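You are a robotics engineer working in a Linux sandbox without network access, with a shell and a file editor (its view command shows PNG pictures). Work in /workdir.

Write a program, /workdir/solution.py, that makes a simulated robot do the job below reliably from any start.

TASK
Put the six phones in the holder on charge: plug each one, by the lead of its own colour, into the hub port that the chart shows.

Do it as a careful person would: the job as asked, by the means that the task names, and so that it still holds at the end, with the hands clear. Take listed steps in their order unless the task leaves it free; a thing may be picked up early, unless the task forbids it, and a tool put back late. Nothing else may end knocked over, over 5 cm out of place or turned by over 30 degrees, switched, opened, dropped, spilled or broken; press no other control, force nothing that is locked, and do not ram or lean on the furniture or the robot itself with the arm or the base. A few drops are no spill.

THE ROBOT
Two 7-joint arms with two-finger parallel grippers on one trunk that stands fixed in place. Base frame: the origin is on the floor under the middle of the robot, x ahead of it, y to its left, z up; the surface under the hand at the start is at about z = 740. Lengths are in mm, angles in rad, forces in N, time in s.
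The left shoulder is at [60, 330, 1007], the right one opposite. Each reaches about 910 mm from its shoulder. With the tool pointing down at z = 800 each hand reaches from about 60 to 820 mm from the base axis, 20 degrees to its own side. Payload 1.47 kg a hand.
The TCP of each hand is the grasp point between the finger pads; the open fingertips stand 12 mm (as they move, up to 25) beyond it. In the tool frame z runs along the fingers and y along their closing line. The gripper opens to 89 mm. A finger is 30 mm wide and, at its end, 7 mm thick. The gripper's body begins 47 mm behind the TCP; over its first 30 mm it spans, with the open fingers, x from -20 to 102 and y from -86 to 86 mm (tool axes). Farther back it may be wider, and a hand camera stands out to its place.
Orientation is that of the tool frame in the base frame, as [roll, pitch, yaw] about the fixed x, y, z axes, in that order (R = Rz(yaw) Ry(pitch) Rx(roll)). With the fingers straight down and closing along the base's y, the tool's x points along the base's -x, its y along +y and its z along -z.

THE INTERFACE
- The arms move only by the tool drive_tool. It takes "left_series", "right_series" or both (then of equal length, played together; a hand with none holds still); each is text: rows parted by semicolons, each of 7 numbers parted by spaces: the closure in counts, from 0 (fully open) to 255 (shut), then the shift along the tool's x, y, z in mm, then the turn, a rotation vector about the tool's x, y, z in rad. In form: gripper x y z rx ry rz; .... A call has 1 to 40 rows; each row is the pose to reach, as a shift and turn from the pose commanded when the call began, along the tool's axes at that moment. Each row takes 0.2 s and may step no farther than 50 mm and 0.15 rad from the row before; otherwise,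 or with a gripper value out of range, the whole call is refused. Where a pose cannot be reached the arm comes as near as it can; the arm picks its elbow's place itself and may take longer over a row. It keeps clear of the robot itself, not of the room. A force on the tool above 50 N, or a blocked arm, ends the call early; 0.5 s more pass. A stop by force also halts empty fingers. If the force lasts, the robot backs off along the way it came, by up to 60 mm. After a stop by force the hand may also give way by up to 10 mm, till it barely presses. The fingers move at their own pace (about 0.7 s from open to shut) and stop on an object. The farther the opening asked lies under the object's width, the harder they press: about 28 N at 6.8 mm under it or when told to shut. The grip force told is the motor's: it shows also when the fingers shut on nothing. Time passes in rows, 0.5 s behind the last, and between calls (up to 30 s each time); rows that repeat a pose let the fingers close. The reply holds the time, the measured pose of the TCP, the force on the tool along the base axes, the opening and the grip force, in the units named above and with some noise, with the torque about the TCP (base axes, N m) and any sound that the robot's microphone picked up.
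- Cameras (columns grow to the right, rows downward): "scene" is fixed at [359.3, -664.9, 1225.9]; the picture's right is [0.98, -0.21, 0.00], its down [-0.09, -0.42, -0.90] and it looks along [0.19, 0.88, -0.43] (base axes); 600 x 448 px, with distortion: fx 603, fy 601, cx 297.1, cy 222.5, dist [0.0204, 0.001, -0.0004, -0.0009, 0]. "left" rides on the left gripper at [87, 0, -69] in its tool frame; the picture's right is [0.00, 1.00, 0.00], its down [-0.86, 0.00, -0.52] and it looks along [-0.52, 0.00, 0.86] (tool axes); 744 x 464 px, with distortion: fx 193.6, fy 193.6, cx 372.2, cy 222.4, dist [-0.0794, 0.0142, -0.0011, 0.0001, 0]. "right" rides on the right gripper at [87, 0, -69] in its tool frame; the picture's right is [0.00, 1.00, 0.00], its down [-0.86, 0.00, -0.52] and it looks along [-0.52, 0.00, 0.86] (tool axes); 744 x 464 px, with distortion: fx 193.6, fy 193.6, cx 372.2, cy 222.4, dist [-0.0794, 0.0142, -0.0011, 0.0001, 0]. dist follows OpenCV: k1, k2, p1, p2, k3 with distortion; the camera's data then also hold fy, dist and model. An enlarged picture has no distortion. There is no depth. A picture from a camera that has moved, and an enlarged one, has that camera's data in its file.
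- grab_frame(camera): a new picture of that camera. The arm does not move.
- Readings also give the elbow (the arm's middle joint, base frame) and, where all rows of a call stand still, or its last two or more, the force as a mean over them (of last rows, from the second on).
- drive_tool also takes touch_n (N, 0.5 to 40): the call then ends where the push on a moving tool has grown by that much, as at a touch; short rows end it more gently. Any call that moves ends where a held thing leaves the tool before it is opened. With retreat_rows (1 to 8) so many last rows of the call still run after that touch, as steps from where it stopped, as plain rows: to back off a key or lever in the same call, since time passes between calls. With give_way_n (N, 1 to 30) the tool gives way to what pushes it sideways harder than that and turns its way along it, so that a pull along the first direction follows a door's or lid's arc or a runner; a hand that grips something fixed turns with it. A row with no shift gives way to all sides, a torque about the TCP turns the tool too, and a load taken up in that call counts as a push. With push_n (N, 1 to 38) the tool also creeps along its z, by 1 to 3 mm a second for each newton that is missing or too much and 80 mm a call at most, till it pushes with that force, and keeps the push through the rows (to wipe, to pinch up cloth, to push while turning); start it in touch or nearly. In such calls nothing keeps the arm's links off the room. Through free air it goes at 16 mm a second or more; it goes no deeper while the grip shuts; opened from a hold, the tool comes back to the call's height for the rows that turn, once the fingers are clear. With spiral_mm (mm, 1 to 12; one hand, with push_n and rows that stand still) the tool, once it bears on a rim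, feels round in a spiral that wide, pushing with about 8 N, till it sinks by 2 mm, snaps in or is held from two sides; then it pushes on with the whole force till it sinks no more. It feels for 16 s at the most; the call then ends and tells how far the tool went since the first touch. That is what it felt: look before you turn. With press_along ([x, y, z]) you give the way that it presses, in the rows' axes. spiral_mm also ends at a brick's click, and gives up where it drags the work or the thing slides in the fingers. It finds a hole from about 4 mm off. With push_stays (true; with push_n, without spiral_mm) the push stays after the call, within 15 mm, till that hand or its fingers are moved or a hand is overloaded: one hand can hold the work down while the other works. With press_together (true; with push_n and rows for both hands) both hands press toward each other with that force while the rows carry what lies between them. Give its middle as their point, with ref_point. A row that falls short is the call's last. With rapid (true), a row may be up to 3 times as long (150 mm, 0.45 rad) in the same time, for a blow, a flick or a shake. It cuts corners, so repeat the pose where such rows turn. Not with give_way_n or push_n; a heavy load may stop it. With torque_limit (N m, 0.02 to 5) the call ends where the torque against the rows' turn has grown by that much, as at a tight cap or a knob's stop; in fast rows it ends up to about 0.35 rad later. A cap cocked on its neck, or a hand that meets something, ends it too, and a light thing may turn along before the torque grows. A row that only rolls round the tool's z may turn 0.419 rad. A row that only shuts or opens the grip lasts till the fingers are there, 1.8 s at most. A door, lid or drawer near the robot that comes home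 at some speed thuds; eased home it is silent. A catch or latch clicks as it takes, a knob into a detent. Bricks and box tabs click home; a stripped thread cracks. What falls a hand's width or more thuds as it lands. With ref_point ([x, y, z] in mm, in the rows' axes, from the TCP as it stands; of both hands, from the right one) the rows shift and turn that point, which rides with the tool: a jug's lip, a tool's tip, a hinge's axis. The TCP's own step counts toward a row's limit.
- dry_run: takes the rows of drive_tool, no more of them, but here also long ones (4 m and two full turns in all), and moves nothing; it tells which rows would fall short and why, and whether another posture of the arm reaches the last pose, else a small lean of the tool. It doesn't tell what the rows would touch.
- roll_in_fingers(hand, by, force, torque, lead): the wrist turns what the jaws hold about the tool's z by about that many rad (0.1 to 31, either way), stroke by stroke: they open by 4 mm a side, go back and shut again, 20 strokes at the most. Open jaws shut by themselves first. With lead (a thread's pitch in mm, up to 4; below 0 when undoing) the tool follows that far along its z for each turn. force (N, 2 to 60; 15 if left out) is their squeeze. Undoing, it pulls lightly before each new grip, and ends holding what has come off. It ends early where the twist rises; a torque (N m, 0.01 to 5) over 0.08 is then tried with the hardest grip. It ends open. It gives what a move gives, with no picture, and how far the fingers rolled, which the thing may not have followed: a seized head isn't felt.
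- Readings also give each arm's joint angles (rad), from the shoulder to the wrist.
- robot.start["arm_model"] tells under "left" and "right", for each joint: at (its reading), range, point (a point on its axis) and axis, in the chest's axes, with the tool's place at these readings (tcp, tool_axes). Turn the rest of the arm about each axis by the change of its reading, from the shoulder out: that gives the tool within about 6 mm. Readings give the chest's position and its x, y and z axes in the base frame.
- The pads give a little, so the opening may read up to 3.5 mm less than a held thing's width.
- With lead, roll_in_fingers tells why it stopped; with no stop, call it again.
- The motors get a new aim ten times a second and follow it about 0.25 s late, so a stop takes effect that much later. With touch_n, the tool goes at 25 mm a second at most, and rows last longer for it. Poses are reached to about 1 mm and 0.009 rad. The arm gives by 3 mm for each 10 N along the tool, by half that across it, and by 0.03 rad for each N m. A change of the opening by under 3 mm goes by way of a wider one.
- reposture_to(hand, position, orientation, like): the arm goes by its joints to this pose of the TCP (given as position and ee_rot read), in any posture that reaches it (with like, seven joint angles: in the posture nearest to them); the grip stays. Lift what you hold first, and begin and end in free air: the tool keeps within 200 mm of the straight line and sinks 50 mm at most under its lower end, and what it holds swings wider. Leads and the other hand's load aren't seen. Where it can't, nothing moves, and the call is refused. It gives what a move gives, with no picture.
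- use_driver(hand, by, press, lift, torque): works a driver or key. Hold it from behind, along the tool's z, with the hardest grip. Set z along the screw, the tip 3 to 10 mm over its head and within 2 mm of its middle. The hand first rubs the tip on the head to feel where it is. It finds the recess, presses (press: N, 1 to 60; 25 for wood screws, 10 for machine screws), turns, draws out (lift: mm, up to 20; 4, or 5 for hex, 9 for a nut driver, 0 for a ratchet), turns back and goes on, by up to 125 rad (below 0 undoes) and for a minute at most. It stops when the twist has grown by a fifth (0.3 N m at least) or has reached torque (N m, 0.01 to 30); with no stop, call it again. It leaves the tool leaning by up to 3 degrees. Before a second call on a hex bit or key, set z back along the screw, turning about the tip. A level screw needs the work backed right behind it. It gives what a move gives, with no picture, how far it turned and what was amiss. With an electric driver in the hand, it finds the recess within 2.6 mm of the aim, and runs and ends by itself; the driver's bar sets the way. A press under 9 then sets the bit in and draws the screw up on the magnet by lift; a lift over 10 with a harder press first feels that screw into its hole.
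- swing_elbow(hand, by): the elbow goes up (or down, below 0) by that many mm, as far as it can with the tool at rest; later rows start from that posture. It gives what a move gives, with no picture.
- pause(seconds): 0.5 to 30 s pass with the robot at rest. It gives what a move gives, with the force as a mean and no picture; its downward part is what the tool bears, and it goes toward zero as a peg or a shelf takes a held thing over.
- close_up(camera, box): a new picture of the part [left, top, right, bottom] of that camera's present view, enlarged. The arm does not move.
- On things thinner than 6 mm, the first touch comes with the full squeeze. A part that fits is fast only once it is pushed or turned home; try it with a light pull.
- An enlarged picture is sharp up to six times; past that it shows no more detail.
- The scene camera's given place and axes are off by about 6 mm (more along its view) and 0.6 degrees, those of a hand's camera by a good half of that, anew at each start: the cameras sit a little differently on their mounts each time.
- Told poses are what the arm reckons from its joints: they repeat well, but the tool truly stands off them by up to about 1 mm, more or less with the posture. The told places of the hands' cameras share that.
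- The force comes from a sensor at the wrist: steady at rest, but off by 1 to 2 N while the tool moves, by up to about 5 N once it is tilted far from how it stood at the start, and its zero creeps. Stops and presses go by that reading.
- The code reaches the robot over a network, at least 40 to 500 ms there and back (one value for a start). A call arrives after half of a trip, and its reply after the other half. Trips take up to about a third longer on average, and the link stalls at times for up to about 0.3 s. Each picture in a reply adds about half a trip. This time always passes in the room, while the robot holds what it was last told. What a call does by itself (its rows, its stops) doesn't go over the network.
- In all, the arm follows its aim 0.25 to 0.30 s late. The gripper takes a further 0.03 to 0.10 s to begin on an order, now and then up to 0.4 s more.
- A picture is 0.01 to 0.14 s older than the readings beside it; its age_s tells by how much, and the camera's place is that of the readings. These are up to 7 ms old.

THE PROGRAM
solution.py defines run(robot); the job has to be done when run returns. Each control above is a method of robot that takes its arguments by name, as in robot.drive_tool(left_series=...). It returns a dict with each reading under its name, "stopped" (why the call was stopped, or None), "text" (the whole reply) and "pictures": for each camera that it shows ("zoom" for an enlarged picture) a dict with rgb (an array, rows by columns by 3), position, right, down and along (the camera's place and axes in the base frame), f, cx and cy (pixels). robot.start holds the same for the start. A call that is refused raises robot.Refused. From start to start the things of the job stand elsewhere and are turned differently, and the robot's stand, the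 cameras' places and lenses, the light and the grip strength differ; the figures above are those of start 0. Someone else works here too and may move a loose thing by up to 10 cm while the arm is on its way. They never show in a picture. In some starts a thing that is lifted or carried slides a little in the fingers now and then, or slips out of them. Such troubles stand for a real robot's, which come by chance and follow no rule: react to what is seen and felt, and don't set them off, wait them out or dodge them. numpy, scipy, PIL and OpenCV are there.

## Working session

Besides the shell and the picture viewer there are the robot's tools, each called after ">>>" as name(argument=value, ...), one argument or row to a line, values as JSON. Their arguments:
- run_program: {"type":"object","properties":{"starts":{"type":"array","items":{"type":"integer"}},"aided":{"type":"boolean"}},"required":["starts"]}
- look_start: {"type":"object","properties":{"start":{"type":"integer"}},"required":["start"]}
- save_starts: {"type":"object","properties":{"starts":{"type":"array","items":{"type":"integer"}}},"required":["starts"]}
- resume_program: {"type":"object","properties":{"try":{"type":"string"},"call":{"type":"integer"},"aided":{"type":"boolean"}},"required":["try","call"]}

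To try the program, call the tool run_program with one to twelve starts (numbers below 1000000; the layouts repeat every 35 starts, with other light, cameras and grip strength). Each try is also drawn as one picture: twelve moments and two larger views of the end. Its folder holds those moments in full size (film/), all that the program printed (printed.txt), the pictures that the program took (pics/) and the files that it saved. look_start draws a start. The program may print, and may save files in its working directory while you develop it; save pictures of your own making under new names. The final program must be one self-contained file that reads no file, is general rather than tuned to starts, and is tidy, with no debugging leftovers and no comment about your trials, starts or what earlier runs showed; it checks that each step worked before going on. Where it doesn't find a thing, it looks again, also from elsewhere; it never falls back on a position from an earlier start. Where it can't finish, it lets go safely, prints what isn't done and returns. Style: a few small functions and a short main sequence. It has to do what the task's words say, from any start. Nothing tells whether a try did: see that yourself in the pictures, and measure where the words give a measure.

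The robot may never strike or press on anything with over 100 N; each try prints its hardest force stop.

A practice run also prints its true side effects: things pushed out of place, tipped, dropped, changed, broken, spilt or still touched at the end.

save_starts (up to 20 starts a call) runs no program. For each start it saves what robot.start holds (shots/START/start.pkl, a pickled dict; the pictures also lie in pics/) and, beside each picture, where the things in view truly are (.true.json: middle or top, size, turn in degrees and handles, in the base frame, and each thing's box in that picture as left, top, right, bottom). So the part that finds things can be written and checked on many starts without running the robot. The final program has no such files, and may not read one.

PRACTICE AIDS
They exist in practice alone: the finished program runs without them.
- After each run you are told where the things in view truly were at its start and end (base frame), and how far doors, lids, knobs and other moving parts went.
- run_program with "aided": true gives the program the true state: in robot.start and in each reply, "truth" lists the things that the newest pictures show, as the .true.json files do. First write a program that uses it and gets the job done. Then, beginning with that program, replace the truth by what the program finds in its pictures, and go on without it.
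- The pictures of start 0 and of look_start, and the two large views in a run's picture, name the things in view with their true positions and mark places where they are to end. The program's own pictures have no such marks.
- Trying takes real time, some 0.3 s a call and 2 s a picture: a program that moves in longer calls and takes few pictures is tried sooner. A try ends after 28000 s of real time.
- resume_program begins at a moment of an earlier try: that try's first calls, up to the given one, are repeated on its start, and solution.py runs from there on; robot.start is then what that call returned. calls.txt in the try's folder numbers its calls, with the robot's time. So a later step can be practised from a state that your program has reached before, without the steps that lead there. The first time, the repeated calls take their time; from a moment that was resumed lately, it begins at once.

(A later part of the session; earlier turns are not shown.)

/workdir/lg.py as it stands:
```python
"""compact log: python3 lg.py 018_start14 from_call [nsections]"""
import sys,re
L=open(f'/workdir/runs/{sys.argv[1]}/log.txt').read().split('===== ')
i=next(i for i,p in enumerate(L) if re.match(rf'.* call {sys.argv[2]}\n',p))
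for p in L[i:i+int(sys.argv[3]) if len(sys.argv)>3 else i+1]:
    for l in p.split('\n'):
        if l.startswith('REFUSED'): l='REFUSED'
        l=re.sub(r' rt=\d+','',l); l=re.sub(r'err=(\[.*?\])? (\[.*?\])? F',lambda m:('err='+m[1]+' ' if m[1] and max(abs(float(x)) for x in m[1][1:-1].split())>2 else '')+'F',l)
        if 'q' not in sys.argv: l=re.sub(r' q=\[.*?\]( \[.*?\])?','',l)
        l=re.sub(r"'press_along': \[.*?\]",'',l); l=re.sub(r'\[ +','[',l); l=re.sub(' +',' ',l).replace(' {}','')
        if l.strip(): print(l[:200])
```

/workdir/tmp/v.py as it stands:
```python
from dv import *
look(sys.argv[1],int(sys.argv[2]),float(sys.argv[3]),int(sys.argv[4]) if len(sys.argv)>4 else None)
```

>>> run_program(
  starts=[52,54,56,58,59,60,63,66],
)

```text
start 52: the program ran to its end; ended at 963 s after 527 calls; force stops 0; side effects: none; picture: runs/023_start52/film.png
truly, at the start (base frame, mm): red charging lead middle [394.0, 352.0, 742.0]; red wide plug middle [507.0, 395.0, 744.0], turned -78.0 degrees; red small plug middle [514.0, 359.0, 744.0], turned -78.0 degrees; blue charging lead middle [432.0, 263.0, 742.0]; blue wide plug middle [551.0, 276.0, 744.0], turned -93.0 degrees; blue small plug middle [553.0, 240.0, 745.0], turned -93.0 degrees; green charging lead middle [488.0, 235.0, 744.0]; green wide plug middle [569.0, 199.0, 744.0], turned -69.0 degrees; green small plug middle [582.0, 165.0, 744.0], turned -70.0 degrees; yellow charging lead middle [489.0, -51.0, 742.0]; yellow wide plug middle [604.0, -16.0, 744.0], turned -109.0 degrees; yellow small plug middle [592.0, -50.0, 744.0], turned -109.0 degrees; white charging lead middle [351.0, -163.0, 741.0]; white wide plug middle [468.0, -137.0, 744.0], turned -86.0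 degrees; white small plug middle [474.0, -173.0, 745.0], turned -86.0 degrees; purple charging lead middle [539.0, -206.0, 742.0]
truly, at the end (base frame, mm): red charging lead middle [590.0, 157.0, 924.0]; red wide plug middle [494.0, 131.0, 788.0], turned 89.0 degrees; red small plug middle [655.0, 265.0, 888.0], turned 90.0 degrees; blue charging lead middle [610.0, 129.0, 879.0]; blue wide plug middle [494.0, 165.0, 788.0], turned 89.0 degrees; blue small plug middle [655.0, 191.0, 869.0], turned 93.0 degrees; green charging lead middle [584.0, 136.0, 837.0]; green wide plug middle [494.0, 63.0, 788.0], turned -90.0 degrees; green small plug middle [655.0, 117.0, 889.0], turned 90.0 degrees; yellow charging lead middle [591.0, 70.0, 858.0]; yellow wide plug middle [494.0, 97.0, 788.0], turned 91.0 degrees; yellow small plug middle [655.0, 43.0, 888.0], turned 90.0 degrees; white charging lead middle [601.0, -32.0, 841.0]; white wide plug middle [494.0, -5.0, 788.0], turned 90.0 degrees; white small plug middle [655.0, -31.0, 869.0], turned 87.0 degrees; purple charging lead middle [590.0, -47.0, 854.0]

start 54: the program ran to its end; ended at 870 s after 513 calls; force stops 0; side effects: none; picture: runs/023_start54/film.png
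truly, at the start (base frame, mm): red charging lead middle [564.0, 353.0, 741.0]; red wide plug middle [684.0, 362.0, 744.0], turned -95.0 degrees; red small plug middle [681.0, 325.0, 744.0], turned -95.0 degrees; blue charging lead middle [455.0, 314.0, 742.0]; blue wide plug middle [572.0, 284.0, 744.0], turned -113.0 degrees; blue small plug middle [561.0, 250.0, 745.0], turned -113.0 degrees; green charging lead middle [383.0, 127.0, 740.0]; green wide plug middle [481.0, 197.0, 744.0], turned -63.0 degrees; green small plug middle [497.0, 164.0, 744.0], turned -63.0 degrees; yellow charging lead middle [507.0, -143.0, 742.0]; yellow wide plug middle [622.0, -110.0, 744.0], turned -83.0 degrees; yellow small plug middle [627.0, -146.0, 744.0], turned -83.0 degrees; white charging lead middle [475.0, -236.0, 742.0]; white wide plug middle [588.0, -197.0, 744.0], turned -80.0 degrees; white small plug middle [598.0, -232.0, 745.0], turned -80.0 degrees; purple charging lead middle [600.0, -219.0, 746.0]
truly, at the end (base frame, mm): red charging lead middle [655.0, 103.0, 910.0]; red wide plug middle [544.0, 81.0, 788.0], turned 88.0 degrees; red small plug middle [705.0, 215.0, 888.0], turned 90.0 degrees; blue charging lead middle [640.0, 67.0, 894.0]; blue wide plug middle [544.0, 115.0, 788.0], turned 89.0 degrees; blue small plug middle [705.0, 141.0, 868.0], turned 90.0 degrees; green charging lead middle [637.0, -16.0, 911.0]; green wide plug middle [544.0, 13.0, 788.0], turned 89.0 degrees; green small plug middle [704.0, 67.0, 888.0], turned 90.0 degrees; yellow charging lead middle [648.0, 9.0, 857.0]; yellow wide plug middle [544.0, 47.0, 788.0], turned 90.0 degrees; yellow small plug middle [705.0, -7.0, 888.0], turned 90.0 degrees; white charging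 lead middle [643.0, -130.0, 852.0]; white wide plug middle [544.0, -55.0, 788.0], turned 91.0 degrees; white small plug middle [705.0, -81.0, 869.0], turned 103.0 degrees; purple charging lead middle [633.0, -102.0, 862.0]

start 56: the program ran to its end; ended at 1369 s after 782 calls; force stops 0; side effects: none; picture: runs/023_start56/film.png
truly, at the start (base frame, mm): red charging lead middle [524.0, 279.0, 743.0]; red wide plug middle [619.0, 360.0, 744.0], turned -56.0 degrees; red small plug middle [629.0, 326.0, 744.0], turned -55.0 degrees; blue charging lead middle [475.0, 252.0, 745.0]; blue wide plug middle [593.0, 274.0, 745.0], turned -88.0 degrees; blue small plug middle [597.0, 245.0, 745.0], turned -82.0 degrees; green charging lead middle [429.0, 191.0, 742.0]; green wide plug middle [540.0, 204.0, 744.0], turned -95.0 degrees; green small plug middle [554.0, 176.0, 744.0], turned -96.0 degrees; yellow charging lead middle [506.0, -105.0, 742.0]; yellow wide plug middle [626.0, -92.0, 744.0], turned -93.0 degrees; yellow small plug middle [624.0, -128.0, 744.0], turned -93.0 degrees; white charging lead middle [468.0, -200.0, 742.0]; white wide plug middle [586.0, -180.0, 744.0], turned -89.0 degrees; white small plug middle [590.0, -215.0, 745.0], turned -89.0 degrees; purple charging lead middle [466.0, -274.0, 742.0]
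truly, at the end (base frame, mm): red charging lead middle [646.0, 142.0, 867.0]; red wide plug middle [544.0, 81.0, 788.0], turned -91.0 degrees; red small plug middle [705.0, 215.0, 888.0], turned -90.0 degrees; blue charging lead middle [647.0, 68.0, 893.0]; blue wide plug middle [544.0, 115.0, 788.0], turned 90.0 degrees; blue small plug middle [705.0, 141.0, 869.0], turned 86.0 degrees; green charging lead middle [661.0, -10.0, 887.0]; green wide plug middle [544.0, 13.0, 788.0], turned 90.0 degrees; green small plug middle [705.0, 67.0, 888.0], turned 90.0 degrees; yellow charging lead middle [662.0, 24.0, 883.0]; yellow wide plug middle [544.0, 47.0, 788.0], turned 90.0 degrees; yellow small plug middle [705.0, -7.0, 888.0], turned 90.0 degrees; white charging lead middle [650.0, -81.0, 841.0]; white wide plug middle [544.0, -55.0, 788.0], turned 90.0 degrees; white small plug middle [705.0, -81.0, 869.0], turned 89.0 degrees; purple charging lead middle [637.0, -99.0, 855.0]

start 58: the program ran to its end; ended at 738 s after 510 calls; force stops 0; side effects: none; picture: runs/023_start58/film.png
truly, at the start (base frame, mm): red charging lead middle [434.0, 397.0, 741.0]; red wide plug middle [550.0, 364.0, 744.0], turned -115.0 degrees; red small plug middle [534.0, 331.0, 744.0], turned -115.0 degrees; blue charging lead middle [508.0, 289.0, 742.0]; blue wide plug middle [624.0, 328.0, 744.0], turned -94.0 degrees; blue small plug middle [625.0, 292.0, 745.0], turned -94.0 degrees; green charging lead middle [493.0, 194.0, 742.0]; green wide plug middle [611.0, 213.0, 744.0], turned -90.0 degrees; green small plug middle [611.0, 177.0, 744.0], turned -90.0 degrees; yellow charging lead middle [486.0, -100.0, 742.0]; yellow wide plug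 middle [608.0, -105.0, 744.0], turned -116.0 degrees; yellow small plug middle [591.0, -137.0, 744.0], turned -116.0 degrees; white charging lead middle [393.0, -140.0, 741.0]; white wide plug middle [504.0, -187.0, 744.0], turned -122.0 degrees; white small plug middle [487.0, -220.0, 745.0], turned -122.0 degrees; purple charging lead middle [441.0, -273.0, 742.0]
truly, at the end (base frame, mm): red charging lead middle [666.0, 114.0, 901.0]; red wide plug middle [544.0, 81.0, 788.0], turned 89.0 degrees; red small plug middle [705.0, 215.0, 888.0], turned 90.0 degrees; blue charging lead middle [660.0, 80.0, 887.0]; blue wide plug middle [544.0, 115.0, 788.0], turned 90.0 degrees; blue small plug middle [705.0, 141.0, 869.0], turned 90.0 degrees; green charging lead middle [672.0, 3.0, 861.0]; green wide plug middle [544.0, 13.0, 788.0], turned 90.0 degrees; green small plug middle [705.0, 67.0, 888.0], turned 90.0 degrees; yellow charging lead middle [644.0, 6.0, 855.0]; yellow wide plug middle [544.0, 47.0, 788.0], turned 90.0 degrees; yellow small plug middle [705.0, -7.0, 888.0], turned 90.0 degrees; white charging lead middle [650.0, -76.0, 844.0]; white wide plug middle [544.0, -55.0, 788.0], turned 89.0 degrees; white small plug middle [705.0, -81.0, 869.0], turned 84.0 degrees; purple charging lead middle [638.0, -98.0, 855.0]

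start 59: the program ran to its end; ended at 785 s after 543 calls; force stops 0; side effects: none; picture: runs/023_start59/film.png
truly, at the start (base frame, mm): red charging lead middle [525.0, 334.0, 745.0]; red wide plug middle [628.0, 391.0, 744.0], turned -68.0 degrees; red small plug middle [641.0, 358.0, 744.0], turned -68.0 degrees; blue charging lead middle [447.0, 340.0, 742.0]; blue wide plug middle [567.0, 339.0, 744.0], turned -99.0 degrees; blue small plug middle [565.0, 303.0, 745.0], turned -99.0 degrees; green charging lead middle [506.0, 224.0, 742.0]; green wide plug middle [582.0, 171.0, 744.0], turned -90.0 degrees; green small plug middle [582.0, 135.0, 744.0], turned -90.0 degrees; yellow charging lead middle [487.0, -53.0, 742.0]; yellow wide plug middle [602.0, -14.0, 744.0], turned -105.0 degrees; yellow small plug middle [592.0, -49.0, 744.0], turned -105.0 degrees; white charging lead middle [478.0, -181.0, 742.0]; white wide plug middle [588.0, -156.0, 744.0], turned -71.0 degrees; white small plug middle [603.0, -189.0, 745.0], turned -71.0 degrees; purple charging lead middle [331.0, -259.0, 740.0]
truly, at the end (base frame, mm): red charging lead middle [581.0, 211.0, 844.0]; red wide plug middle [494.0, 131.0, 788.0], turned -91.0 degrees; red small plug middle [654.0, 264.0, 890.0], turned -92.0 degrees; blue charging lead middle [592.0, 118.0, 896.0]; blue wide plug middle [494.0, 165.0, 788.0], turned 89.0 degrees; blue small plug middle [655.0, 191.0, 869.0], turned 83.0 degrees; green charging lead middle [593.0, 116.0, 841.0]; green wide plug middle [494.0, 63.0, 788.0], turned -91.0 degrees; green small plug middle [654.0, 117.0, 889.0], turned 89.0 degrees; yellow charging lead middle [593.0, 74.0, 845.0]; yellow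 wide plug middle [493.0, 97.0, 788.0], turned 91.0 degrees; yellow small plug middle [655.0, 43.0, 888.0], turned 91.0 degrees; white charging lead middle [601.0, -32.0, 844.0]; white wide plug middle [494.0, -5.0, 788.0], turned 90.0 degrees; white small plug middle [655.0, -31.0, 869.0], turned 90.0 degrees; purple charging lead middle [584.0, -51.0, 858.0]

start 60: the program ran to its end; ended at 1051 s after 548 calls; force stops 0; side effects: none; picture: runs/023_start60/film.png
truly, at the start (base frame, mm): red charging lead middle [514.0, 334.0, 742.0]; red wide plug middle [616.0, 398.0, 744.0], turned -66.0 degrees; red small plug middle [630.0, 365.0, 744.0], turned -66.0 degrees; blue charging lead middle [441.0, 243.0, 742.0]; blue wide plug middle [556.0, 278.0, 744.0], turned -82.0 degrees; blue small plug middle [564.0, 242.0, 745.0], turned -82.0 degrees; green charging lead middle [378.0, 213.0, 743.0]; green wide plug middle [489.0, 254.0, 744.0], turned -82.0 degrees; green small plug middle [499.0, 219.0, 744.0], turned -78.0 degrees; yellow charging lead middle [451.0, -84.0, 742.0]; yellow wide plug middle [569.0, -63.0, 744.0], turned -88.0 degrees; yellow small plug middle [570.0, -99.0, 744.0], turned -88.0 degrees; white charging lead middle [509.0, -229.0, 742.0]; white wide plug middle [612.0, -168.0, 744.0], turned -68.0 degrees; white small plug middle [629.0, -200.0, 745.0], turned -68.0 degrees; purple charging lead middle [355.0, -196.0, 742.0]
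truly, at the end (base frame, mm): red charging lead middle [590.0, 156.0, 923.0]; red wide plug middle [494.0, 131.0, 788.0], turned 90.0 degrees; red small plug middle [654.0, 265.0, 888.0], turned 91.0 degrees; blue charging lead middle [585.0, 120.0, 903.0]; blue wide plug middle [494.0, 165.0, 788.0], turned 90.0 degrees; blue small plug middle [655.0, 191.0, 869.0], turned 99.0 degrees; green charging lead middle [603.0, 33.0, 892.0]; green wide plug middle [494.0, 63.0, 788.0], turned 90.0 degrees; green small plug middle [655.0, 117.0, 888.0], turned 89.0 degrees; yellow charging lead middle [597.0, 57.0, 856.0]; yellow wide plug middle [494.0, 97.0, 788.0], turned 91.0 degrees; yellow small plug middle [655.0, 43.0, 888.0], turned 90.0 degrees; white charging lead middle [591.0, -82.0, 846.0]; white wide plug middle [494.0, -5.0, 788.0], turned 90.0 degrees; white small plug middle [655.0, -31.0, 869.0], turned 89.0 degrees; purple charging lead middle [584.0, -54.0, 854.0]

start 63: the program ran to its end; ended at 922 s after 621 calls; force stops 0; side effects: none; picture: runs/023_start63/film.png
truly, at the start (base frame, mm): red charging lead middle [624.0, 324.0, 742.0]; red wide plug middle [743.0, 343.0, 744.0], turned -90.0 degrees; red small plug middle [743.0, 307.0, 744.0], turned -90.0 degrees; blue charging lead middle [431.0, 213.0, 742.0]; blue wide plug middle [533.0, 277.0, 744.0], turned -67.0 degrees; blue small plug middle [551.0, 245.0, 745.0], turned -67.0 degrees; green charging lead middle [544.0, 186.0, 746.0]; green wide plug middle [616.0, 139.0, 745.0], turned -76.0 degrees; green small plug middle [625.0, 104.0, 744.0], turned -76.0 degrees; yellow charging lead middle [430.0, -121.0, 742.0]; yellow wide plug middle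 [550.0, -122.0, 744.0], turned -99.0 degrees; yellow small plug middle [543.0, -157.0, 744.0], turned -99.0 degrees; white charging lead middle [574.0, -158.0, 742.0]; white wide plug middle [643.0, -73.0, 744.0], turned -100.0 degrees; white small plug middle [640.0, -109.0, 745.0], turned -100.0 degrees; purple charging lead middle [481.0, -264.0, 742.0]
truly, at the end (base frame, mm): red charging lead middle [653.0, 103.0, 912.0]; red wide plug middle [544.0, 81.0, 788.0], turned 89.0 degrees; red small plug middle [704.0, 215.0, 888.0], turned 86.0 degrees; blue charging lead middle [638.0, 67.0, 897.0]; blue wide plug middle [544.0, 115.0, 788.0], turned 89.0 degrees; blue small plug middle [705.0, 141.0, 869.0], turned 89.0 degrees; green charging lead middle [636.0, 74.0, 834.0]; green wide plug middle [544.0, 13.0, 788.0], turned -91.0 degrees; green small plug middle [705.0, 67.0, 888.0], turned 90.0 degrees; yellow charging lead middle [649.0, 9.0, 855.0]; yellow wide plug middle [544.0, 47.0, 788.0], turned 90.0 degrees; yellow small plug middle [705.0, -7.0, 888.0], turned 89.0 degrees; white charging lead middle [656.0, -41.0, 838.0]; white wide plug middle [543.0, -55.0, 788.0], turned 90.0 degrees; white small plug middle [705.0, -81.0, 869.0], turned 89.0 degrees; purple charging lead middle [648.0, -93.0, 855.0]

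start 66: the program ran to its end; ended at 1017 s after 639 calls; force stops 0; side effects: none; picture: runs/023_start66/film.png
truly, at the start (base frame, mm): red charging lead middle [477.0, 377.0, 741.0]; red wide plug middle [596.0, 365.0, 744.0], turned -105.0 degrees; red small plug middle [587.0, 330.0, 744.0], turned -104.0 degrees; blue charging lead middle [509.0, 245.0, 743.0]; blue wide plug middle [625.0, 275.0, 744.0], turned -90.0 degrees; blue small plug middle [633.0, 237.0, 745.0], turned -84.0 degrees; green charging lead middle [442.0, 241.0, 744.0]; green wide plug middle [556.0, 209.0, 745.0], turned -119.0 degrees; green small plug middle [545.0, 176.0, 744.0], turned -113.0 degrees; yellow charging lead middle [534.0, -142.0, 743.0]; yellow wide plug middle [633.0, -74.0, 744.0], turned -63.0 degrees; yellow small plug middle [648.0, -107.0, 744.0], turned -65.0 degrees; white charging lead middle [522.0, -215.0, 743.0]; white wide plug middle [639.0, -220.0, 744.0], turned -100.0 degrees; white small plug middle [640.0, -257.0, 745.0], turned -102.0 degrees; purple charging lead middle [601.0, -294.0, 742.0]
truly, at the end (base frame, mm): red charging lead middle [650.0, 103.0, 915.0]; red wide plug middle [544.0, 81.0, 788.0], turned 90.0 degrees; red small plug middle [705.0, 215.0, 888.0], turned 89.0 degrees; blue charging lead middle [637.0, 67.0, 879.0]; blue wide plug middle [544.0, 115.0, 788.0], turned 89.0 degrees; blue small plug middle [705.0, 141.0, 869.0], turned 77.0 degrees; green charging lead middle [662.0, -11.0, 885.0]; green wide plug middle [544.0, 13.0, 788.0], turned 90.0 degrees; green small plug middle [704.0, 67.0, 888.0], turned 89.0 degrees; yellow charging lead middle [655.0, -20.0, 844.0]; yellow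 wide plug middle [544.0, 47.0, 788.0], turned 90.0 degrees; yellow small plug middle [705.0, -7.0, 888.0], turned 89.0 degrees; white charging lead middle [650.0, -81.0, 843.0]; white wide plug middle [543.0, -55.0, 788.0], turned 90.0 degrees; white small plug middle [705.0, -81.0, 869.0], turned 77.0 degrees; purple charging lead middle [638.0, -102.0, 856.0]
```

```bash
cd /workdir; export PYTHONPATH=$PYTHONPATH:/workdir:/workdir/tmp; python3 sm.py 023 | cut -c1-220; cat runs/023_*/printed.txt | head -20
```

```text
## 52: snaps 12 refusals 8 END cpu 54 real 1273
    green hand_over@114 hang3/2 near 0.25 [ 0.07 0.04 -0.72] 0.8 w=15.9
    green plug_in@158 held 0.75 moved [0.1 0.8 0.1] sock [-0.2 0. 0. ] 0.99 poke 1.0 rim 0.7 phone 8.1 snap | NOTRAVEL; OUTWARD
    white fetch@179 srch1 round [ 485.4 -172.3 745. ] yaw=3 dip=-1 roll=-0 s=0.79 t=3.9 | something lies close beside it
    white let_go@206 
## 54: snaps 12 refusals 4 END cpu 54 real 1224
    green fetch@103 srch4 flat [509. 170.6 744.2] yaw=27 dip=1 roll=0 s=0.82 t=0.7 w=13.2
    white hand_over@192 hang4/2 near 0.25 [-0.07 0.12 -0.02] 0.85 w=16.1
    white plug_in@240 held 0.66 moved [ 0. -1.4 0. ] sock [-0.8 0.6 0. ] 0.99 poke 1.7 rim 1.9 phone 15.5 snap | NOTRAVEL; OUTWARD
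    purple plug_in@383 held 0.8 moved [ 1. -1.2 0.7] sock [-2.2 0.6 0. ] 0.72 sock [-0.8 0.2 0. ] 0.73 poke 2.8 rim 0.4 phone 7.8 snap | HIDDENx2
    red hand_over@431 hang1/1 near 0.25 [-0.01 0.04 -0.02] 0.61 w=16.1 | NOTRAVEL
## 56: snaps 13 refusals 8 END cpu 106 real 1865
    yellow plug_in@82 | a plug slipped in the fingers
    yellow unplug@89 w=15.9 | pop
    yellow MIRROR@100 hang2/2 near 0.25 [ 0.01 0.14 -0.13] 0.79 w=12.8
    yellow let_go@129 
    white plug_in@329 held 0.65 moved [ 1.5 -0.6 1. ] sock [7. 1.8 0. ] 0.31 sock [-0.4 0.4 0. ] 1.0 poke 0.6 rim 1.3 phone 17.1 snap | HIDDEN
    blue let_go@395 
    red fetch@529 srch4 flat [ 477.2 -184.8 743.3] yaw=-108 dip=3 roll=-2 s=0.47 t=7.0 | NOTRAVELx3; something lies close beside it
    red fetch@550 srch4 wide [ 505.3 -171.5 744.2] yaw=-77 dip=0 roll=-0 s=0.76 t=7.2 | something lies close beside it
    red fetch@569 srch5 flat [ 477.4 -187.9 741.5] yaw=-109 dip=12 roll=-2 s=0.65 t=6.4 | NOTRAVELx3; something lies close beside it
    red fetch@591 srch5 wide [ 511.9 -181.7 744.1] yaw=-78 dip=0 roll=-0 s=0.81 t=1.3 w=15.9 | NOTRAVELx30
    red let_go@613 | NOTRAVEL
    red fetch@627 srch1 flat [453.6 282.9 747.4] yaw=90 dip=1 roll=89 s=0.70 t=0.1 w=8.4 | NOTRAVEL
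    red let_go@642 | NOTRAVELx2
    red fetch@656 srch1 flat [448.3 103.2 746.2] yaw=133 dip=-8 roll=0 s=0.76 t=0.7 w=13.2 | NOTRAVELx12; way=-1
    red let_go@672 | NOTRAVEL
## 58: snaps 12 refusals 6 END cpu 55 real 1080
    white fetch@179 srch4 round [ 498.5 -227.1 744.2] yaw=-32 dip=-2 roll=-0 s=0.77 t=2.4 w=9.9
    red hand_over@413 | the arm ran into something
    red hand_over@417 hang3/2 near 0.25 [-0.09 0.02 0.01] 0.81 w=15.7 | NOTRAVEL; leantx2
## 59: snaps 12 refusals 10 END cpu 50 real 1175
    green hand_over@114 hang3/2 near 0.25 [ 0.05 -0.01 -0.5 ] 0.79 w=16.0
    green plug_in@159 held 0.76 moved [ 0.3 -0.6 0.2] sock [-1. 0.2 0. ] 0.59 sock [0. 0.2 0. ] 0.95 poke 2.0 rim 0.4 phone 7.8 snap | NOTRAVEL; HIDDEN; OUTWARD
    red let_go@418 
    red plug_in@467 held 0.56 moved [-0.8 -2.5 -0.3] sock [0.4 0.2 0. ] 0.64 sock [-0.4 0.2 0. ] 0.65 poke 1.8 rim 0.1 hub 8.9 snap | HIDDENx2
## 60: snaps 12 refusals 6 END cpu 66 real 1388
    green fetch@98 srch1 flat [513.1 221.5 744.4] yaw=12 dip=1 roll=-1 s=0.82 t=4.0 | something lies close beside it
    green fetch@113 srch1 wide [503.1 256.2 745.1] yaw=8 dip=1 roll=-1 s=0.85 t=4.2 | something lies close beside it
    green fetch@125 srch5 flat [513. 221.4 744.8] yaw=12 dip=1 roll=-0 s=0.79 t=3.8 w=12.7
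    green let_go@148 
    green hand_over@182 hang1/1 near 0.25 [0.03 0.01 0.01] 0.81 w=15.7 | NOTRAVEL
    white hand_over@250 hang3/2 near 0.25 [-0.01 0.08 0.01] 0.74 w=15.9
    white plug_in@294 held 0.67 moved [1.3 0.8 0.9] sock [ 0.4 -0.4 0. ] 0.86 poke -0.2 rim 2.3 phone 17.0 snap | NOTRAVEL; OUTWARD
    purple plug_in@427 held 0.81 moved [1.7 0.8 1.1] sock [ 0.4 -0.4 0. ] 0.74 sock [-0.4 -0.2 0. ] 0.88 poke 1.3 rim 0.7 phone 7.7 snap | HIDDEN
## 63: snaps 12 refusals 5 END cpu 63 real 1364
    green hand_over@122 hang3/2 near 0.25 [-0. 0.08 -0.7 ] 0.64 w=15.8 | NOTRAVEL
    green plug_in@170 held 0.78 moved [ 1. -1. 0.6] sock [7. 2.6 0. ] 0.68 sock [-1. 0.4 0. ] 0.57 poke 1.1 rim 0.4 phone 7.7 snap | NOTRAVEL; HIDDENx2; OUTWARD
    white hand_over@214 hang4/2 near 0.25 [-0.03 0.02 -0.61] 0.74 w=15.8
    purple hand_over@372 hang1/1 | thud; a plug slipped in the fingers
    purple fetch@396 srch1 flat [ 507. -145.8 746.6] yaw=131 dip=1 roll=2 s=0.40 | it does not lie where it seemed to
    purple fetch@410 srch1 wide [ 584.5 -122.8 745.3] yaw=44 dip=1 roll=-0 s=0.85 t=-0.5 w=16.6 | NOTRAVELx6
    purple MIRROR@426 hang2/1 near 0.25 [0.36 0.3 0.35] 0.62 w=13.0 | NOTRAVEL
    purple let_go@444 
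    red fetch@522 srch1 flat [757.3 307.9 744.5] yaw=1 dip=0 roll=0 s=0.85 t=0.1 w=13.3 | NOTRAVELx6
    red hand_over@539 hang1/1 near 0.25 [-0.22 0.03 -0.02] 0.63 w=15.8 | NOTRAVELx2
## 66: snaps 12 refusals 7 END cpu 68 real 1492
    yellow hand_over@49 hang4/2 near 0.25 [-0.05 0.09 0.03] 0.7 w=16.0
    yellow plug_in@98 held 0.8 moved [1. 1. 0.7] sock [0.4 0. 0. ] 0.99 poke 1.7 rim 0.6 phone 8.1 snap | NOTRAVEL; OUTWARD
    green plug_in@157 held 0.3 moved [4.9 2.4 2.7] sock [-2.8 3.2 0. ] 0.17 poke 9.6 | HIDDEN; the face round its socket is not to be felt
    green plug_in@167 held 0.29 moved [4.8 0. 2.6] sock [-3.8 0.2 0. ] 0.2 poke 9.5 | HIDDEN; the face round its socket is not to be felt
    green let_go@175 
    green hand_over@177 | thud; a plug slipped in the fingers
    green fetch@185 srch1 wide [496.7 101.9 778.5] yaw=151 dip=1 roll=-0 s=0.75 t=0.9 w=16.0 | NOTRAVELx9
    green let_go@200 
    blue fetch@361 srch5 wide [ 441.1 -145.7 745.4] yaw=73 dip=1 roll=0 s=0.85 t=0.2 w=16.0 | NOTRAVELx5
    blue MIRROR@385 hang2/1 near 0.25 [-0. -0.05 -0.1 ] 0.73 w=9.7
    blue let_go@403 
```

```bash
cd /workdir; export PYTHONPATH=$PYTHONPATH:/workdir:/workdir/tmp; python3 lg.py 023_start58 413 2 q | cut -c1-330 | head -30; grep -n "leant" runs/023_start58/log.txt | cut -c1-600; grep -n "=====" runs/023_start59/log.txt | tail -4
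```

```text
red hand_over 0 609.5 call 413
 move r t=610.5 p=[400.3 -280.9 1034.3] F=[0. -0.1 -0.4] w=49.9 q=[0.15 -0.63 0.01 2.46 -0.02 1.12 0.17] 
 repo l t=612.7 p=[519.2 334.6 950.2] F=[0.7 0.5 -0.4] w=12.8 q=[-1.35 -0.62 1.25 2.31 0.68 0.89 1.14] [0. 0. -0. 0. -0. -0.01 -0. ] 
SETBACK the arm ran into something
red hand_over 1 615.3 call 417
 move r t=616.2 p=[400.1 -280.6 1034.2] F=[0.2 -0.1 -0.5] w=49.9 q=[0.15 -0.63 0.02 2.46 -0.02 1.12 0.17] the left forearm leant on something, up to 36 N: hardest press of base, trunk or arm so far: 4
NOTRAVEL left [513.7 335. 1079.55] [-0.62 0.63 0.46 0.51 0.77 -0.38 -0.6 0. -0.8 ] 0
 repo l t=619.5 p=[520.2 267.3 1079.9] F=[0.8 0. -1.2] w=13.3 q=[-0.32 -0.42 0.26 2.31 0.73 0.86 2.02] [-0. -0. 0. -0. -0. 0. 0.] the left forearm leant on something, up to 22 N: hardest press of base
share 0.4
 move l t=622.7 p=[519.1 267.2 1258.7] F=[0.3 0.2 -1.3] w=13.3 q=[-0.37 -0.36 0.22 1.77 0.56 1.29 2.27] hardest press of base, trunk or arm so far: 40 N stops so far: 1
 move l t=625.9 p=[529.6 165.2 1260.3] F=[0.4 0. -0.7] w=13.3 q=[-0.32 -0.32 0.42 1.74 0.51 1.17 2.49] hardest press of base, trunk or arm so far: 40 N stops so far: 1
 repo r t=628.5 p=[408.2 -99.7 967.9] F=[-0.4 0.2 -1. ] w=49.9 q=[0.77 -0.26 0.18 2.49 -1.02 1.02 1.42] [0.04 0. -0.03 -0. -0. 0.01 0. ] hardest press of base, trunk or arm so far: 40 N stops so far: 
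 repo r t=630.9 p=[404.7 81.4 902.5] F=[-0.3 0.4 -1.9] w=49.9 q=[1.09 0.18 0.05 2.44 -2.13 1. 2.68] [0.07 -0. -0.07 -0. -0. -0.01 0.01] hardest press of base, trunk or arm so far: 40 N stops so far: 1
hang 632.5 0.00021
 move r t=634.2 p=[379.9 157.2 903.6] F=[-0.1 0.7 -1.8] w=49.9 q=[1.15 0.33 0.12 2.23 -1.98 1.06 2.57] hardest press of base, trunk or arm so far: 40 N stops so far: 1
pair (array([9.7, 2.1, -14.2]), array([1.04, 0.03, -0.01]), 0.83, '')
present -1.0 0.04 0.25
REFUSED
 repo l t=638.7 p=[524.8 162.9 1249.4] F=[1.1 0. -0.7] w=13.3 q=[-0.21 -0.27 0.48 1.66 0.08 1.23 0.09] [-0.04 -0. 0.03 -0. 0.01 0. -0.01] hardest press of base, trunk or arm so far: 40 N stops so far:
REFUSED
 repo l t=640.9 p=[526.1 164.2 1257.7] F=[1.4 0.3 -0.4] w=13.3 q=[-0.16 -0.24 0.52 1.61 -0.14 1.26 -1.12] [-0.03 -0. 0.02 -0. 0.01 0. -0.01] hardest press of base, trunk or arm so far: 40 N stops so f
 repo l t=643.0 p=[529.4 166.1 1274. ] F=[1.7 0.2 -1.1] w=13.3 q=[-0.14 -0.22 0.58 1.57 -0.35 1.3 -2.33] [-0.03 -0. 0.02 -0. 0.01 -0.01 -0.01] hardest press of base, trunk or arm so far: 40 N stops so
 move l t=644.6 p=[528.9 165.3 1274.5] F=[1.8 0.5 -1.3] w=13.3 q=[-0.14 -0.22 0.58 1.57 -0.35 1.3 -2.32] hardest press of base, trunk or arm so far: 40 N stops so far: 1
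 move l t=647.9 p=[534.7 200.2 1274.5] F=[2.1 0.1 -1. ] w=13.3 q=[-0.15 -0.26 0.49 1.62 -0.29 1.26 -2.41] hardest press of base, trunk or arm so far: 40 N stops so far: 1
 repo r t=649.0 p=[405. 80.6 903.6] F=[-0.5 0.6 -1.9] w=49.9 q=[1.06 0.17 0.07 2.44 -2.13 1. 2.68] [0.1 0. -0.1 -0.01 0.01 -0.01 0.01] hardest press of base, trunk or arm so far: 40 N stops so far: 1
hang 650.6 0.01581
hang 652.3 0.0
 move r t=653.8 p=[380.1 157.5 902.7] F=[-0.6 0.5 -1.7] w=49.9 q=[1.19 0.33 0.08 2.22 -1.98 1.05 2.58] hardest press of base, trunk or arm so far: 40 N stops so far: 1
pair (array([23.1, -4.6, -3.8]), array([-0.1 , 0.03, 0.01]), 0.82, '')
 repo r t=655.5 p=[470.6 169.3 847.5] F=[-0.4 0.6 -2.2] w=49.9 q=[1.06 0.56 0. 2.05 -2.34 0.95 2.75] [-0.03 0. 0.03 0. -0. 0.01 -0.01] hardest press of base, trunk or arm so far: 40 N stops so far: 1
493:  move r t=616.2 rt=899 p=[ 400.1 -280.6 1034.2] err=  F=[ 0.2 -0.1 -0.5] w=49.9 q=[ 0.15 -0.63  0.02  2.46 -0.02  1.12  0.17] {}  the left forearm leant on something, up to 36 N:  hardest press of base, trunk or arm so far: 40 N stops so far: 1
495:  repo l t=619.5 rt=905 p=[ 520.2  267.3 1079.9] err=[0.5 0.  0.4] [-0.  0. -0.] F=[ 0.8  0.  -1.2] w=13.3 q=[-0.32 -0.42  0.26  2.31  0.73  0.86  2.02] [-0. -0.  0. -0. -0.  0.  0.]  the left forearm leant on something, up to 22 N:  hardest press of base, trunk or arm so far: 40 N stops so far: 1
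537:===== red hand_over 0 688.3 call 452
552:===== red plug_in 0 709.8 call 467
584:===== red plug_in 0 742.8 call 494
609:===== all inspect 0 771.6 call 514
```

```bash
cd /workdir; export PYTHONPATH=$PYTHONPATH:/workdir:/workdir/tmp; sed -n 474,495p runs/023_start58/log.txt | cut -c1-420;  sed -n 413,417p runs/023_start58/calls.txt | cut -c1-400; python3 lg.py 023_start59 494 2 | cut -c1-150
```

```text
  repo l t=595.2 rt=872 p=[531.7 188.1 945.9] err=[-0.3 -0.4  0.1] [-0.  0.  0.] F=[ 0.7  0.  -0.2] w=29.6 q=[-0.26 -0.15  0.57  2.39 -0.11  0.49  0.42] [-0.04 -0.    0.04  0.    0.02 -0.01 -0.02] 
search 40 160 ['red flat [542.8 326.2 744. ] yaw=-27 dip=-4 roll=-0 s=0.81', 'red wide [561.  357.9 744.5] yaw=-26 dip=-4 roll=-3 s=0.73']
  repo l t=599.6 rt=878 p=[517.9 311.6 926.9] err=[ 0.4  0.2 -0.7] [-0.  0.  0.] F=[ 0.  -0.1  0.1] w=29.6 q=[-1.38 -0.5   1.3   2.31  0.76  0.9   1.72] [-0.01 -0.03  0.01 -0.    0.03  0.02 -0.02] 
  repo l t=600.7 rt=879 p=[521.9 336.4 916. ] err=[-0.2 -0.2  0.2] [-0.  0.  0.] F=[ 0.1  0.1 -0.2] w=29.6 q=[-1.59 -0.64  1.39  2.27  0.93  1.03  1.98] [-0.01 -0.03  0.   -0.    0.02  0.02 -0.02] 
grip left flat Grip(way=1, lean=0.21, roll=0)
  move l t=602.1 rt=880 p=[522.1 337.7 810.1] err=[-0.   1.1 -0.7] [-0. -0. -0.] F=[ 0.2 -0.3  0. ] w=29.6 q=[-1.86 -0.64  1.8   2.34  1.15  0.79  1.82] {} 
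close red flat [544.6 325.4 743.9] yaw=-25 dip=1 roll=-1 s=0.79 moved [ 1.8 -0.8 -0.1] 
  move l t=603.5 rt=882 p=[523.6 334.4 782.8] err=[-0.1 -0.9  0.1] [-0. -0.  0.] F=[0.1 0.  0.2] w=19.7 q=[-1.93 -0.69  1.91  2.33  1.24  0.76  1.79] {} 
  move l t=605.5 rt=883 p=[524.6 335.9 767.9] err=[0.9 0.6 5.2] [-0. -0.  0.] F=[ 0.2 -0.3  0.3] w=19.7 q=[-1.98 -0.72  1.96  2.31  1.29  0.75  1.75] {'touch_n': 3} stopped in row 7 (left hand): the force on the tool changed by as much as was asked; the commanded pose now lies on the row's line, as far along as the tool got
touch 1.2
  move l t=606.3 rt=883 p=[523.  335.1 768.8] err=[-0.7 -0.2  0.2]  F=[ 0.1 -0.4 -0.4] w=19.7 q=[-1.97 -0.71  1.96  2.32  1.29  0.74  1.76] {} 
  move l t=607.5 rt=885 p=[522.9 335.  768.8] err=  F=[ 0.2 -0.5 -0.3] w=13.3 q=[-1.97 -0.71  1.96  2.32  1.29  0.74  1.76] {} 
width 13.3
  move l t=609.5 rt=887 p=[522.6 335.2 918.8] err=[-0.3  0.2  0. ]  F=[0.4 0.2 0.1] w=13.3 q=[-1.57 -0.63  1.38  2.27  0.91  1.02  2.02] {} 
===== red hand_over 0 609.5 call 413
  move r t=610.5 rt=889 p=[ 400.3 -280.9 1034.3] err=  F=[ 0.  -0.1 -0.4] w=49.9 q=[ 0.15 -0.63  0.01  2.46 -0.02  1.12  0.17] {} 
  repo l t=612.7 rt=892 p=[519.2 334.6 950.2] err=[-0.3  0.2 -0.2] [-0. -0.  0.] F=[ 0.7  0.5 -0.4] w=12.8 q=[-1.35 -0.62  1.25  2.31  0.68  0.89  1.14] [ 0.    0.   -0.    0.   -0.   -0.01 -0.  ] 
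SETBACK the arm ran into something
===== red hand_over 1 615.3 call 417
  move r t=616.2 rt=899 p=[ 400.1 -280.6 1034.2] err=  F=[ 0.2 -0.1 -0.5] w=49.9 q=[ 0.15 -0.63  0.02  2.46 -0.02  1.12  0.17] {}  the left forearm leant on something, up to 36 N:  hardest press of base, trunk or arm so far: 40 N stops so far: 1
NOTRAVEL left [ 513.7   335.   1079.55] [-0.62  0.63  0.46  0.51  0.77 -0.38 -0.6   0.   -0.8 ] 0
  repo l t=619.5 rt=905 p=[ 520.2  267.3 1079.9] err=[0.5 0.  0.4] [-0.  0. -0.] F=[ 0.8  0.  -1.2] w=13.3 q=[-0.32 -0.42  0.26  2.31  0.73  0.86  2.02] [-0. -0.  0. -0. -0.  0.  0.]  the left forearm leant on something, up to 22 N:  hardest press of base, trunk or arm so far: 40 N stops so far: 1
413 609.5 s drive_tool
414 610.5 s drive_tool
415 612.7 s reposture_to
416 615.3 s reposture_to
417 615.4 s grab_frame
red plug_in 0 742.8 call 494
 move r t=744.0 p=[430.4 130.7 914.5] F=[-1.1 -0.1 -0.8] w=21.6 
 repo r t=746.3 p=[417.3 -51. 974.6] F=[-1.1 0.5 -0.1] w=21.6 
 repo r t=748.4 p=[399.4 -231.6 1035.7] F=[-1.2 0.5 -0.1] w=21.6 
 repo l t=751.2 p=[576.1 256.8 1034.7] F=[0.1 0.9 2.3] w=13.2 
 repo l t=753.5 p=[601.8 265.4 965.8] F=[0.7 -0.1 2.8] w=13.2 
 move l t=754.6 p=[631.3 265.2 964.8] F=[0.7 0.2 2.9] w=13.2 
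held 0.82 moved [-0.7 -0.6 -0.4] 
 move l t=755.9 p=[631.8 266.2 928.8] F=[0.5 0.2 2.5] w=13.2 
socket [-2.8 -0.2 0. ] 1.0 
 move l t=757.0 p=[630. 277.3 916.8] F=[0.9 0.1 3. ] w=13.2 
 move l t=759.3 p=[630.1 278.2 905.1] err=[0.6 0.4 7.5] F=[0.8 0.4 3.8] w=13.2 {'touch_n': 3} stopped in row 8 (left hand): the force on the tool chan
poke 2.5 stopped in row 8 (left hand): 
 move l t=760.3 p=[630.7 265.2 910.1] F=[0.7 0.6 2.8] w=13.2 
 move l t=762.1 p=[631.1 266.5 904.5] F=[0.8 0.2 4.5] w=13.2 {'touch_n': 3} stopped in row 4 (left hand): the force on the tool changed by as much as 
rim 0.6 stopped in row 4 (left hand): 
 move l t=765.5 p=[630.5 266. 897.3] F=[0.7 0.1 4.5] w=13.2 {'push_n': 18, , 'spiral_mm': 2.5} stopped in row 3 (left hand): it sank and bears again, 
SEAT the red lead's plug for the phone 7.8 snap [[-1.1, -0.5, -6.7]] it sank and bears again, or is held from two sides; the comm
SNAPPED
 move l t=766.8 p=[631.4 265.6 896.8] F=[0.9 0. 2.8] w=18.8 
 move l t=768.0 p=[631.6 265.8 913. ] F=[1. -0.1 2.7] w=18.8 
 move l t=769.6 p=[571. 266.2 942.5] F=[1.4 0.1 2.9] w=19.2 
withdraw left -0.83
 move l t=771.6 p=[444.9 266.6 955.1] F=[-0.1 0.8 1.6] w=19.2 
all inspect 0 771.6 call 514
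 repo l t=773.2 p=[479.6 147.4 997.2] F=[-0.2 1.1 2.5] w=19.2 
inspect the green lead's plug for the hub 0.56 1.0
inspect the green lead's plug for the phone 0.46 0.99
inspect the blue lead's plug for the hub 0.6 1.0
inspect the blue lead's plug for the phone 0.47 1.0
inspect the red lead's plug for the hub 0.53 0.98
inspect the red lead's plug for the phone 0.26 1.0
 repo l t=776.2 p=[427.1 307.2 1022.8] F=[-0.8 1.2 1.3] w=19.2 
 repo l t=777.4 p=[399.9 388.3 1035.3] F=[-0.3 0.1 0.9] w=19.2 
 repo r t=779.8 p=[455.1 -71.2 1008.9] F=[-1.1 0.1 -0.3] w=21.6 
 repo r t=781.0 p=[480.3 7.2 995.3] F=[-1.4 0. -0.4] w=21.6 
inspect the yellow lead's plug for the hub 0.49 1.0
inspect the yellow lead's plug for the phone 0.0 1.0
inspect the white lead's plug for the hub 0.31 1.0
inspect the white lead's plug for the phone 0.0 1.0
inspect the purple lead's plug for the hub 0.61 0.89
inspect the purple lead's plug for the phone 0.0 1.0
 repo r t=784.1 p=[414.4 -192.6 1028.6] F=[-1.3 0.4 0.1] w=21.6 
 repo r t=785.1 p=[400.1 -231.7 1035.2] F=[-1.2 0.1 -0.2] w=21.6 
END cpu 50 real 1175
```

```bash
cd /workdir; ls runs/023_start59/film | tr '\n' ' '; ls runs/023_start59 | grep inspect | tr '\n' ' '
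```

```text
00_0s.png 01_35s.png 02_72s.png 03_110s.png 04_149s.png 05_210s.png 06_291s.png 07_383s.png 08_516s.png 09_597s.png 10_697s.png 11_785s.png 080_inspect_green.pkl 081_inspect_green.pkl 082_inspect_blue.pkl 083_inspect_blue.pkl 084_inspect_red.pkl 085_inspect_red.pkl 086_inspect_yellow.pkl 087_inspect_yellow.pkl 088_inspect_white.pkl 089_inspect_white.pkl 090_inspect_purple.pkl 091_inspect_purple.pkl 
```

View /workdir/runs/023_start59/film.png

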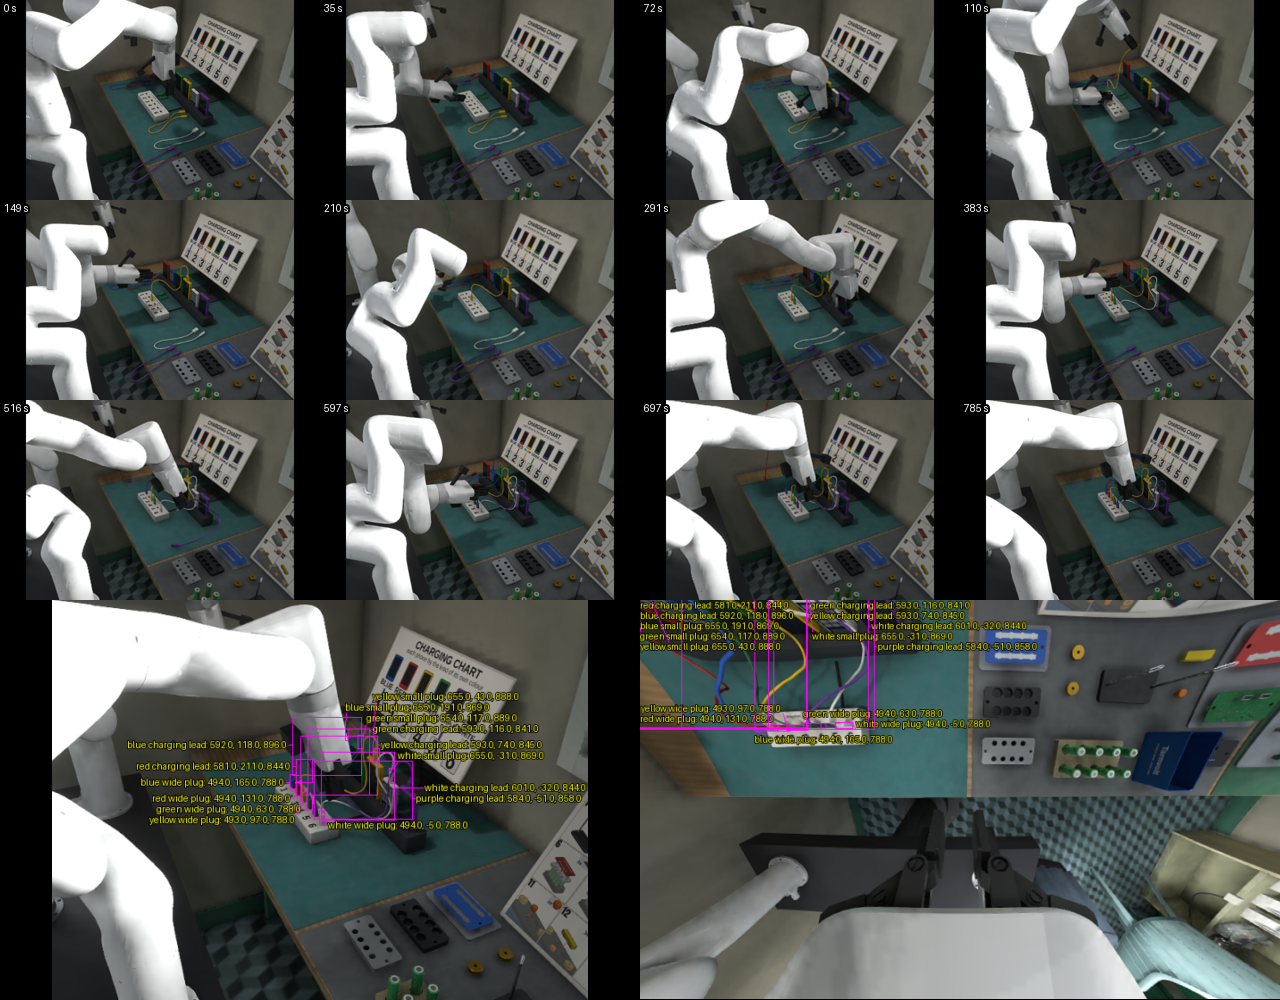

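```bash
cd /workdir; export PYTHONPATH=$PYTHONPATH:/workdir:/workdir/tmp; python3 tmp/v.py "023_start59/077* 023_start59/078* 023_start59/079* 023_start59/081* 023_start59/085* 023_start60/*inspect_red*" 3 0.7
```

```text
(no output)
```

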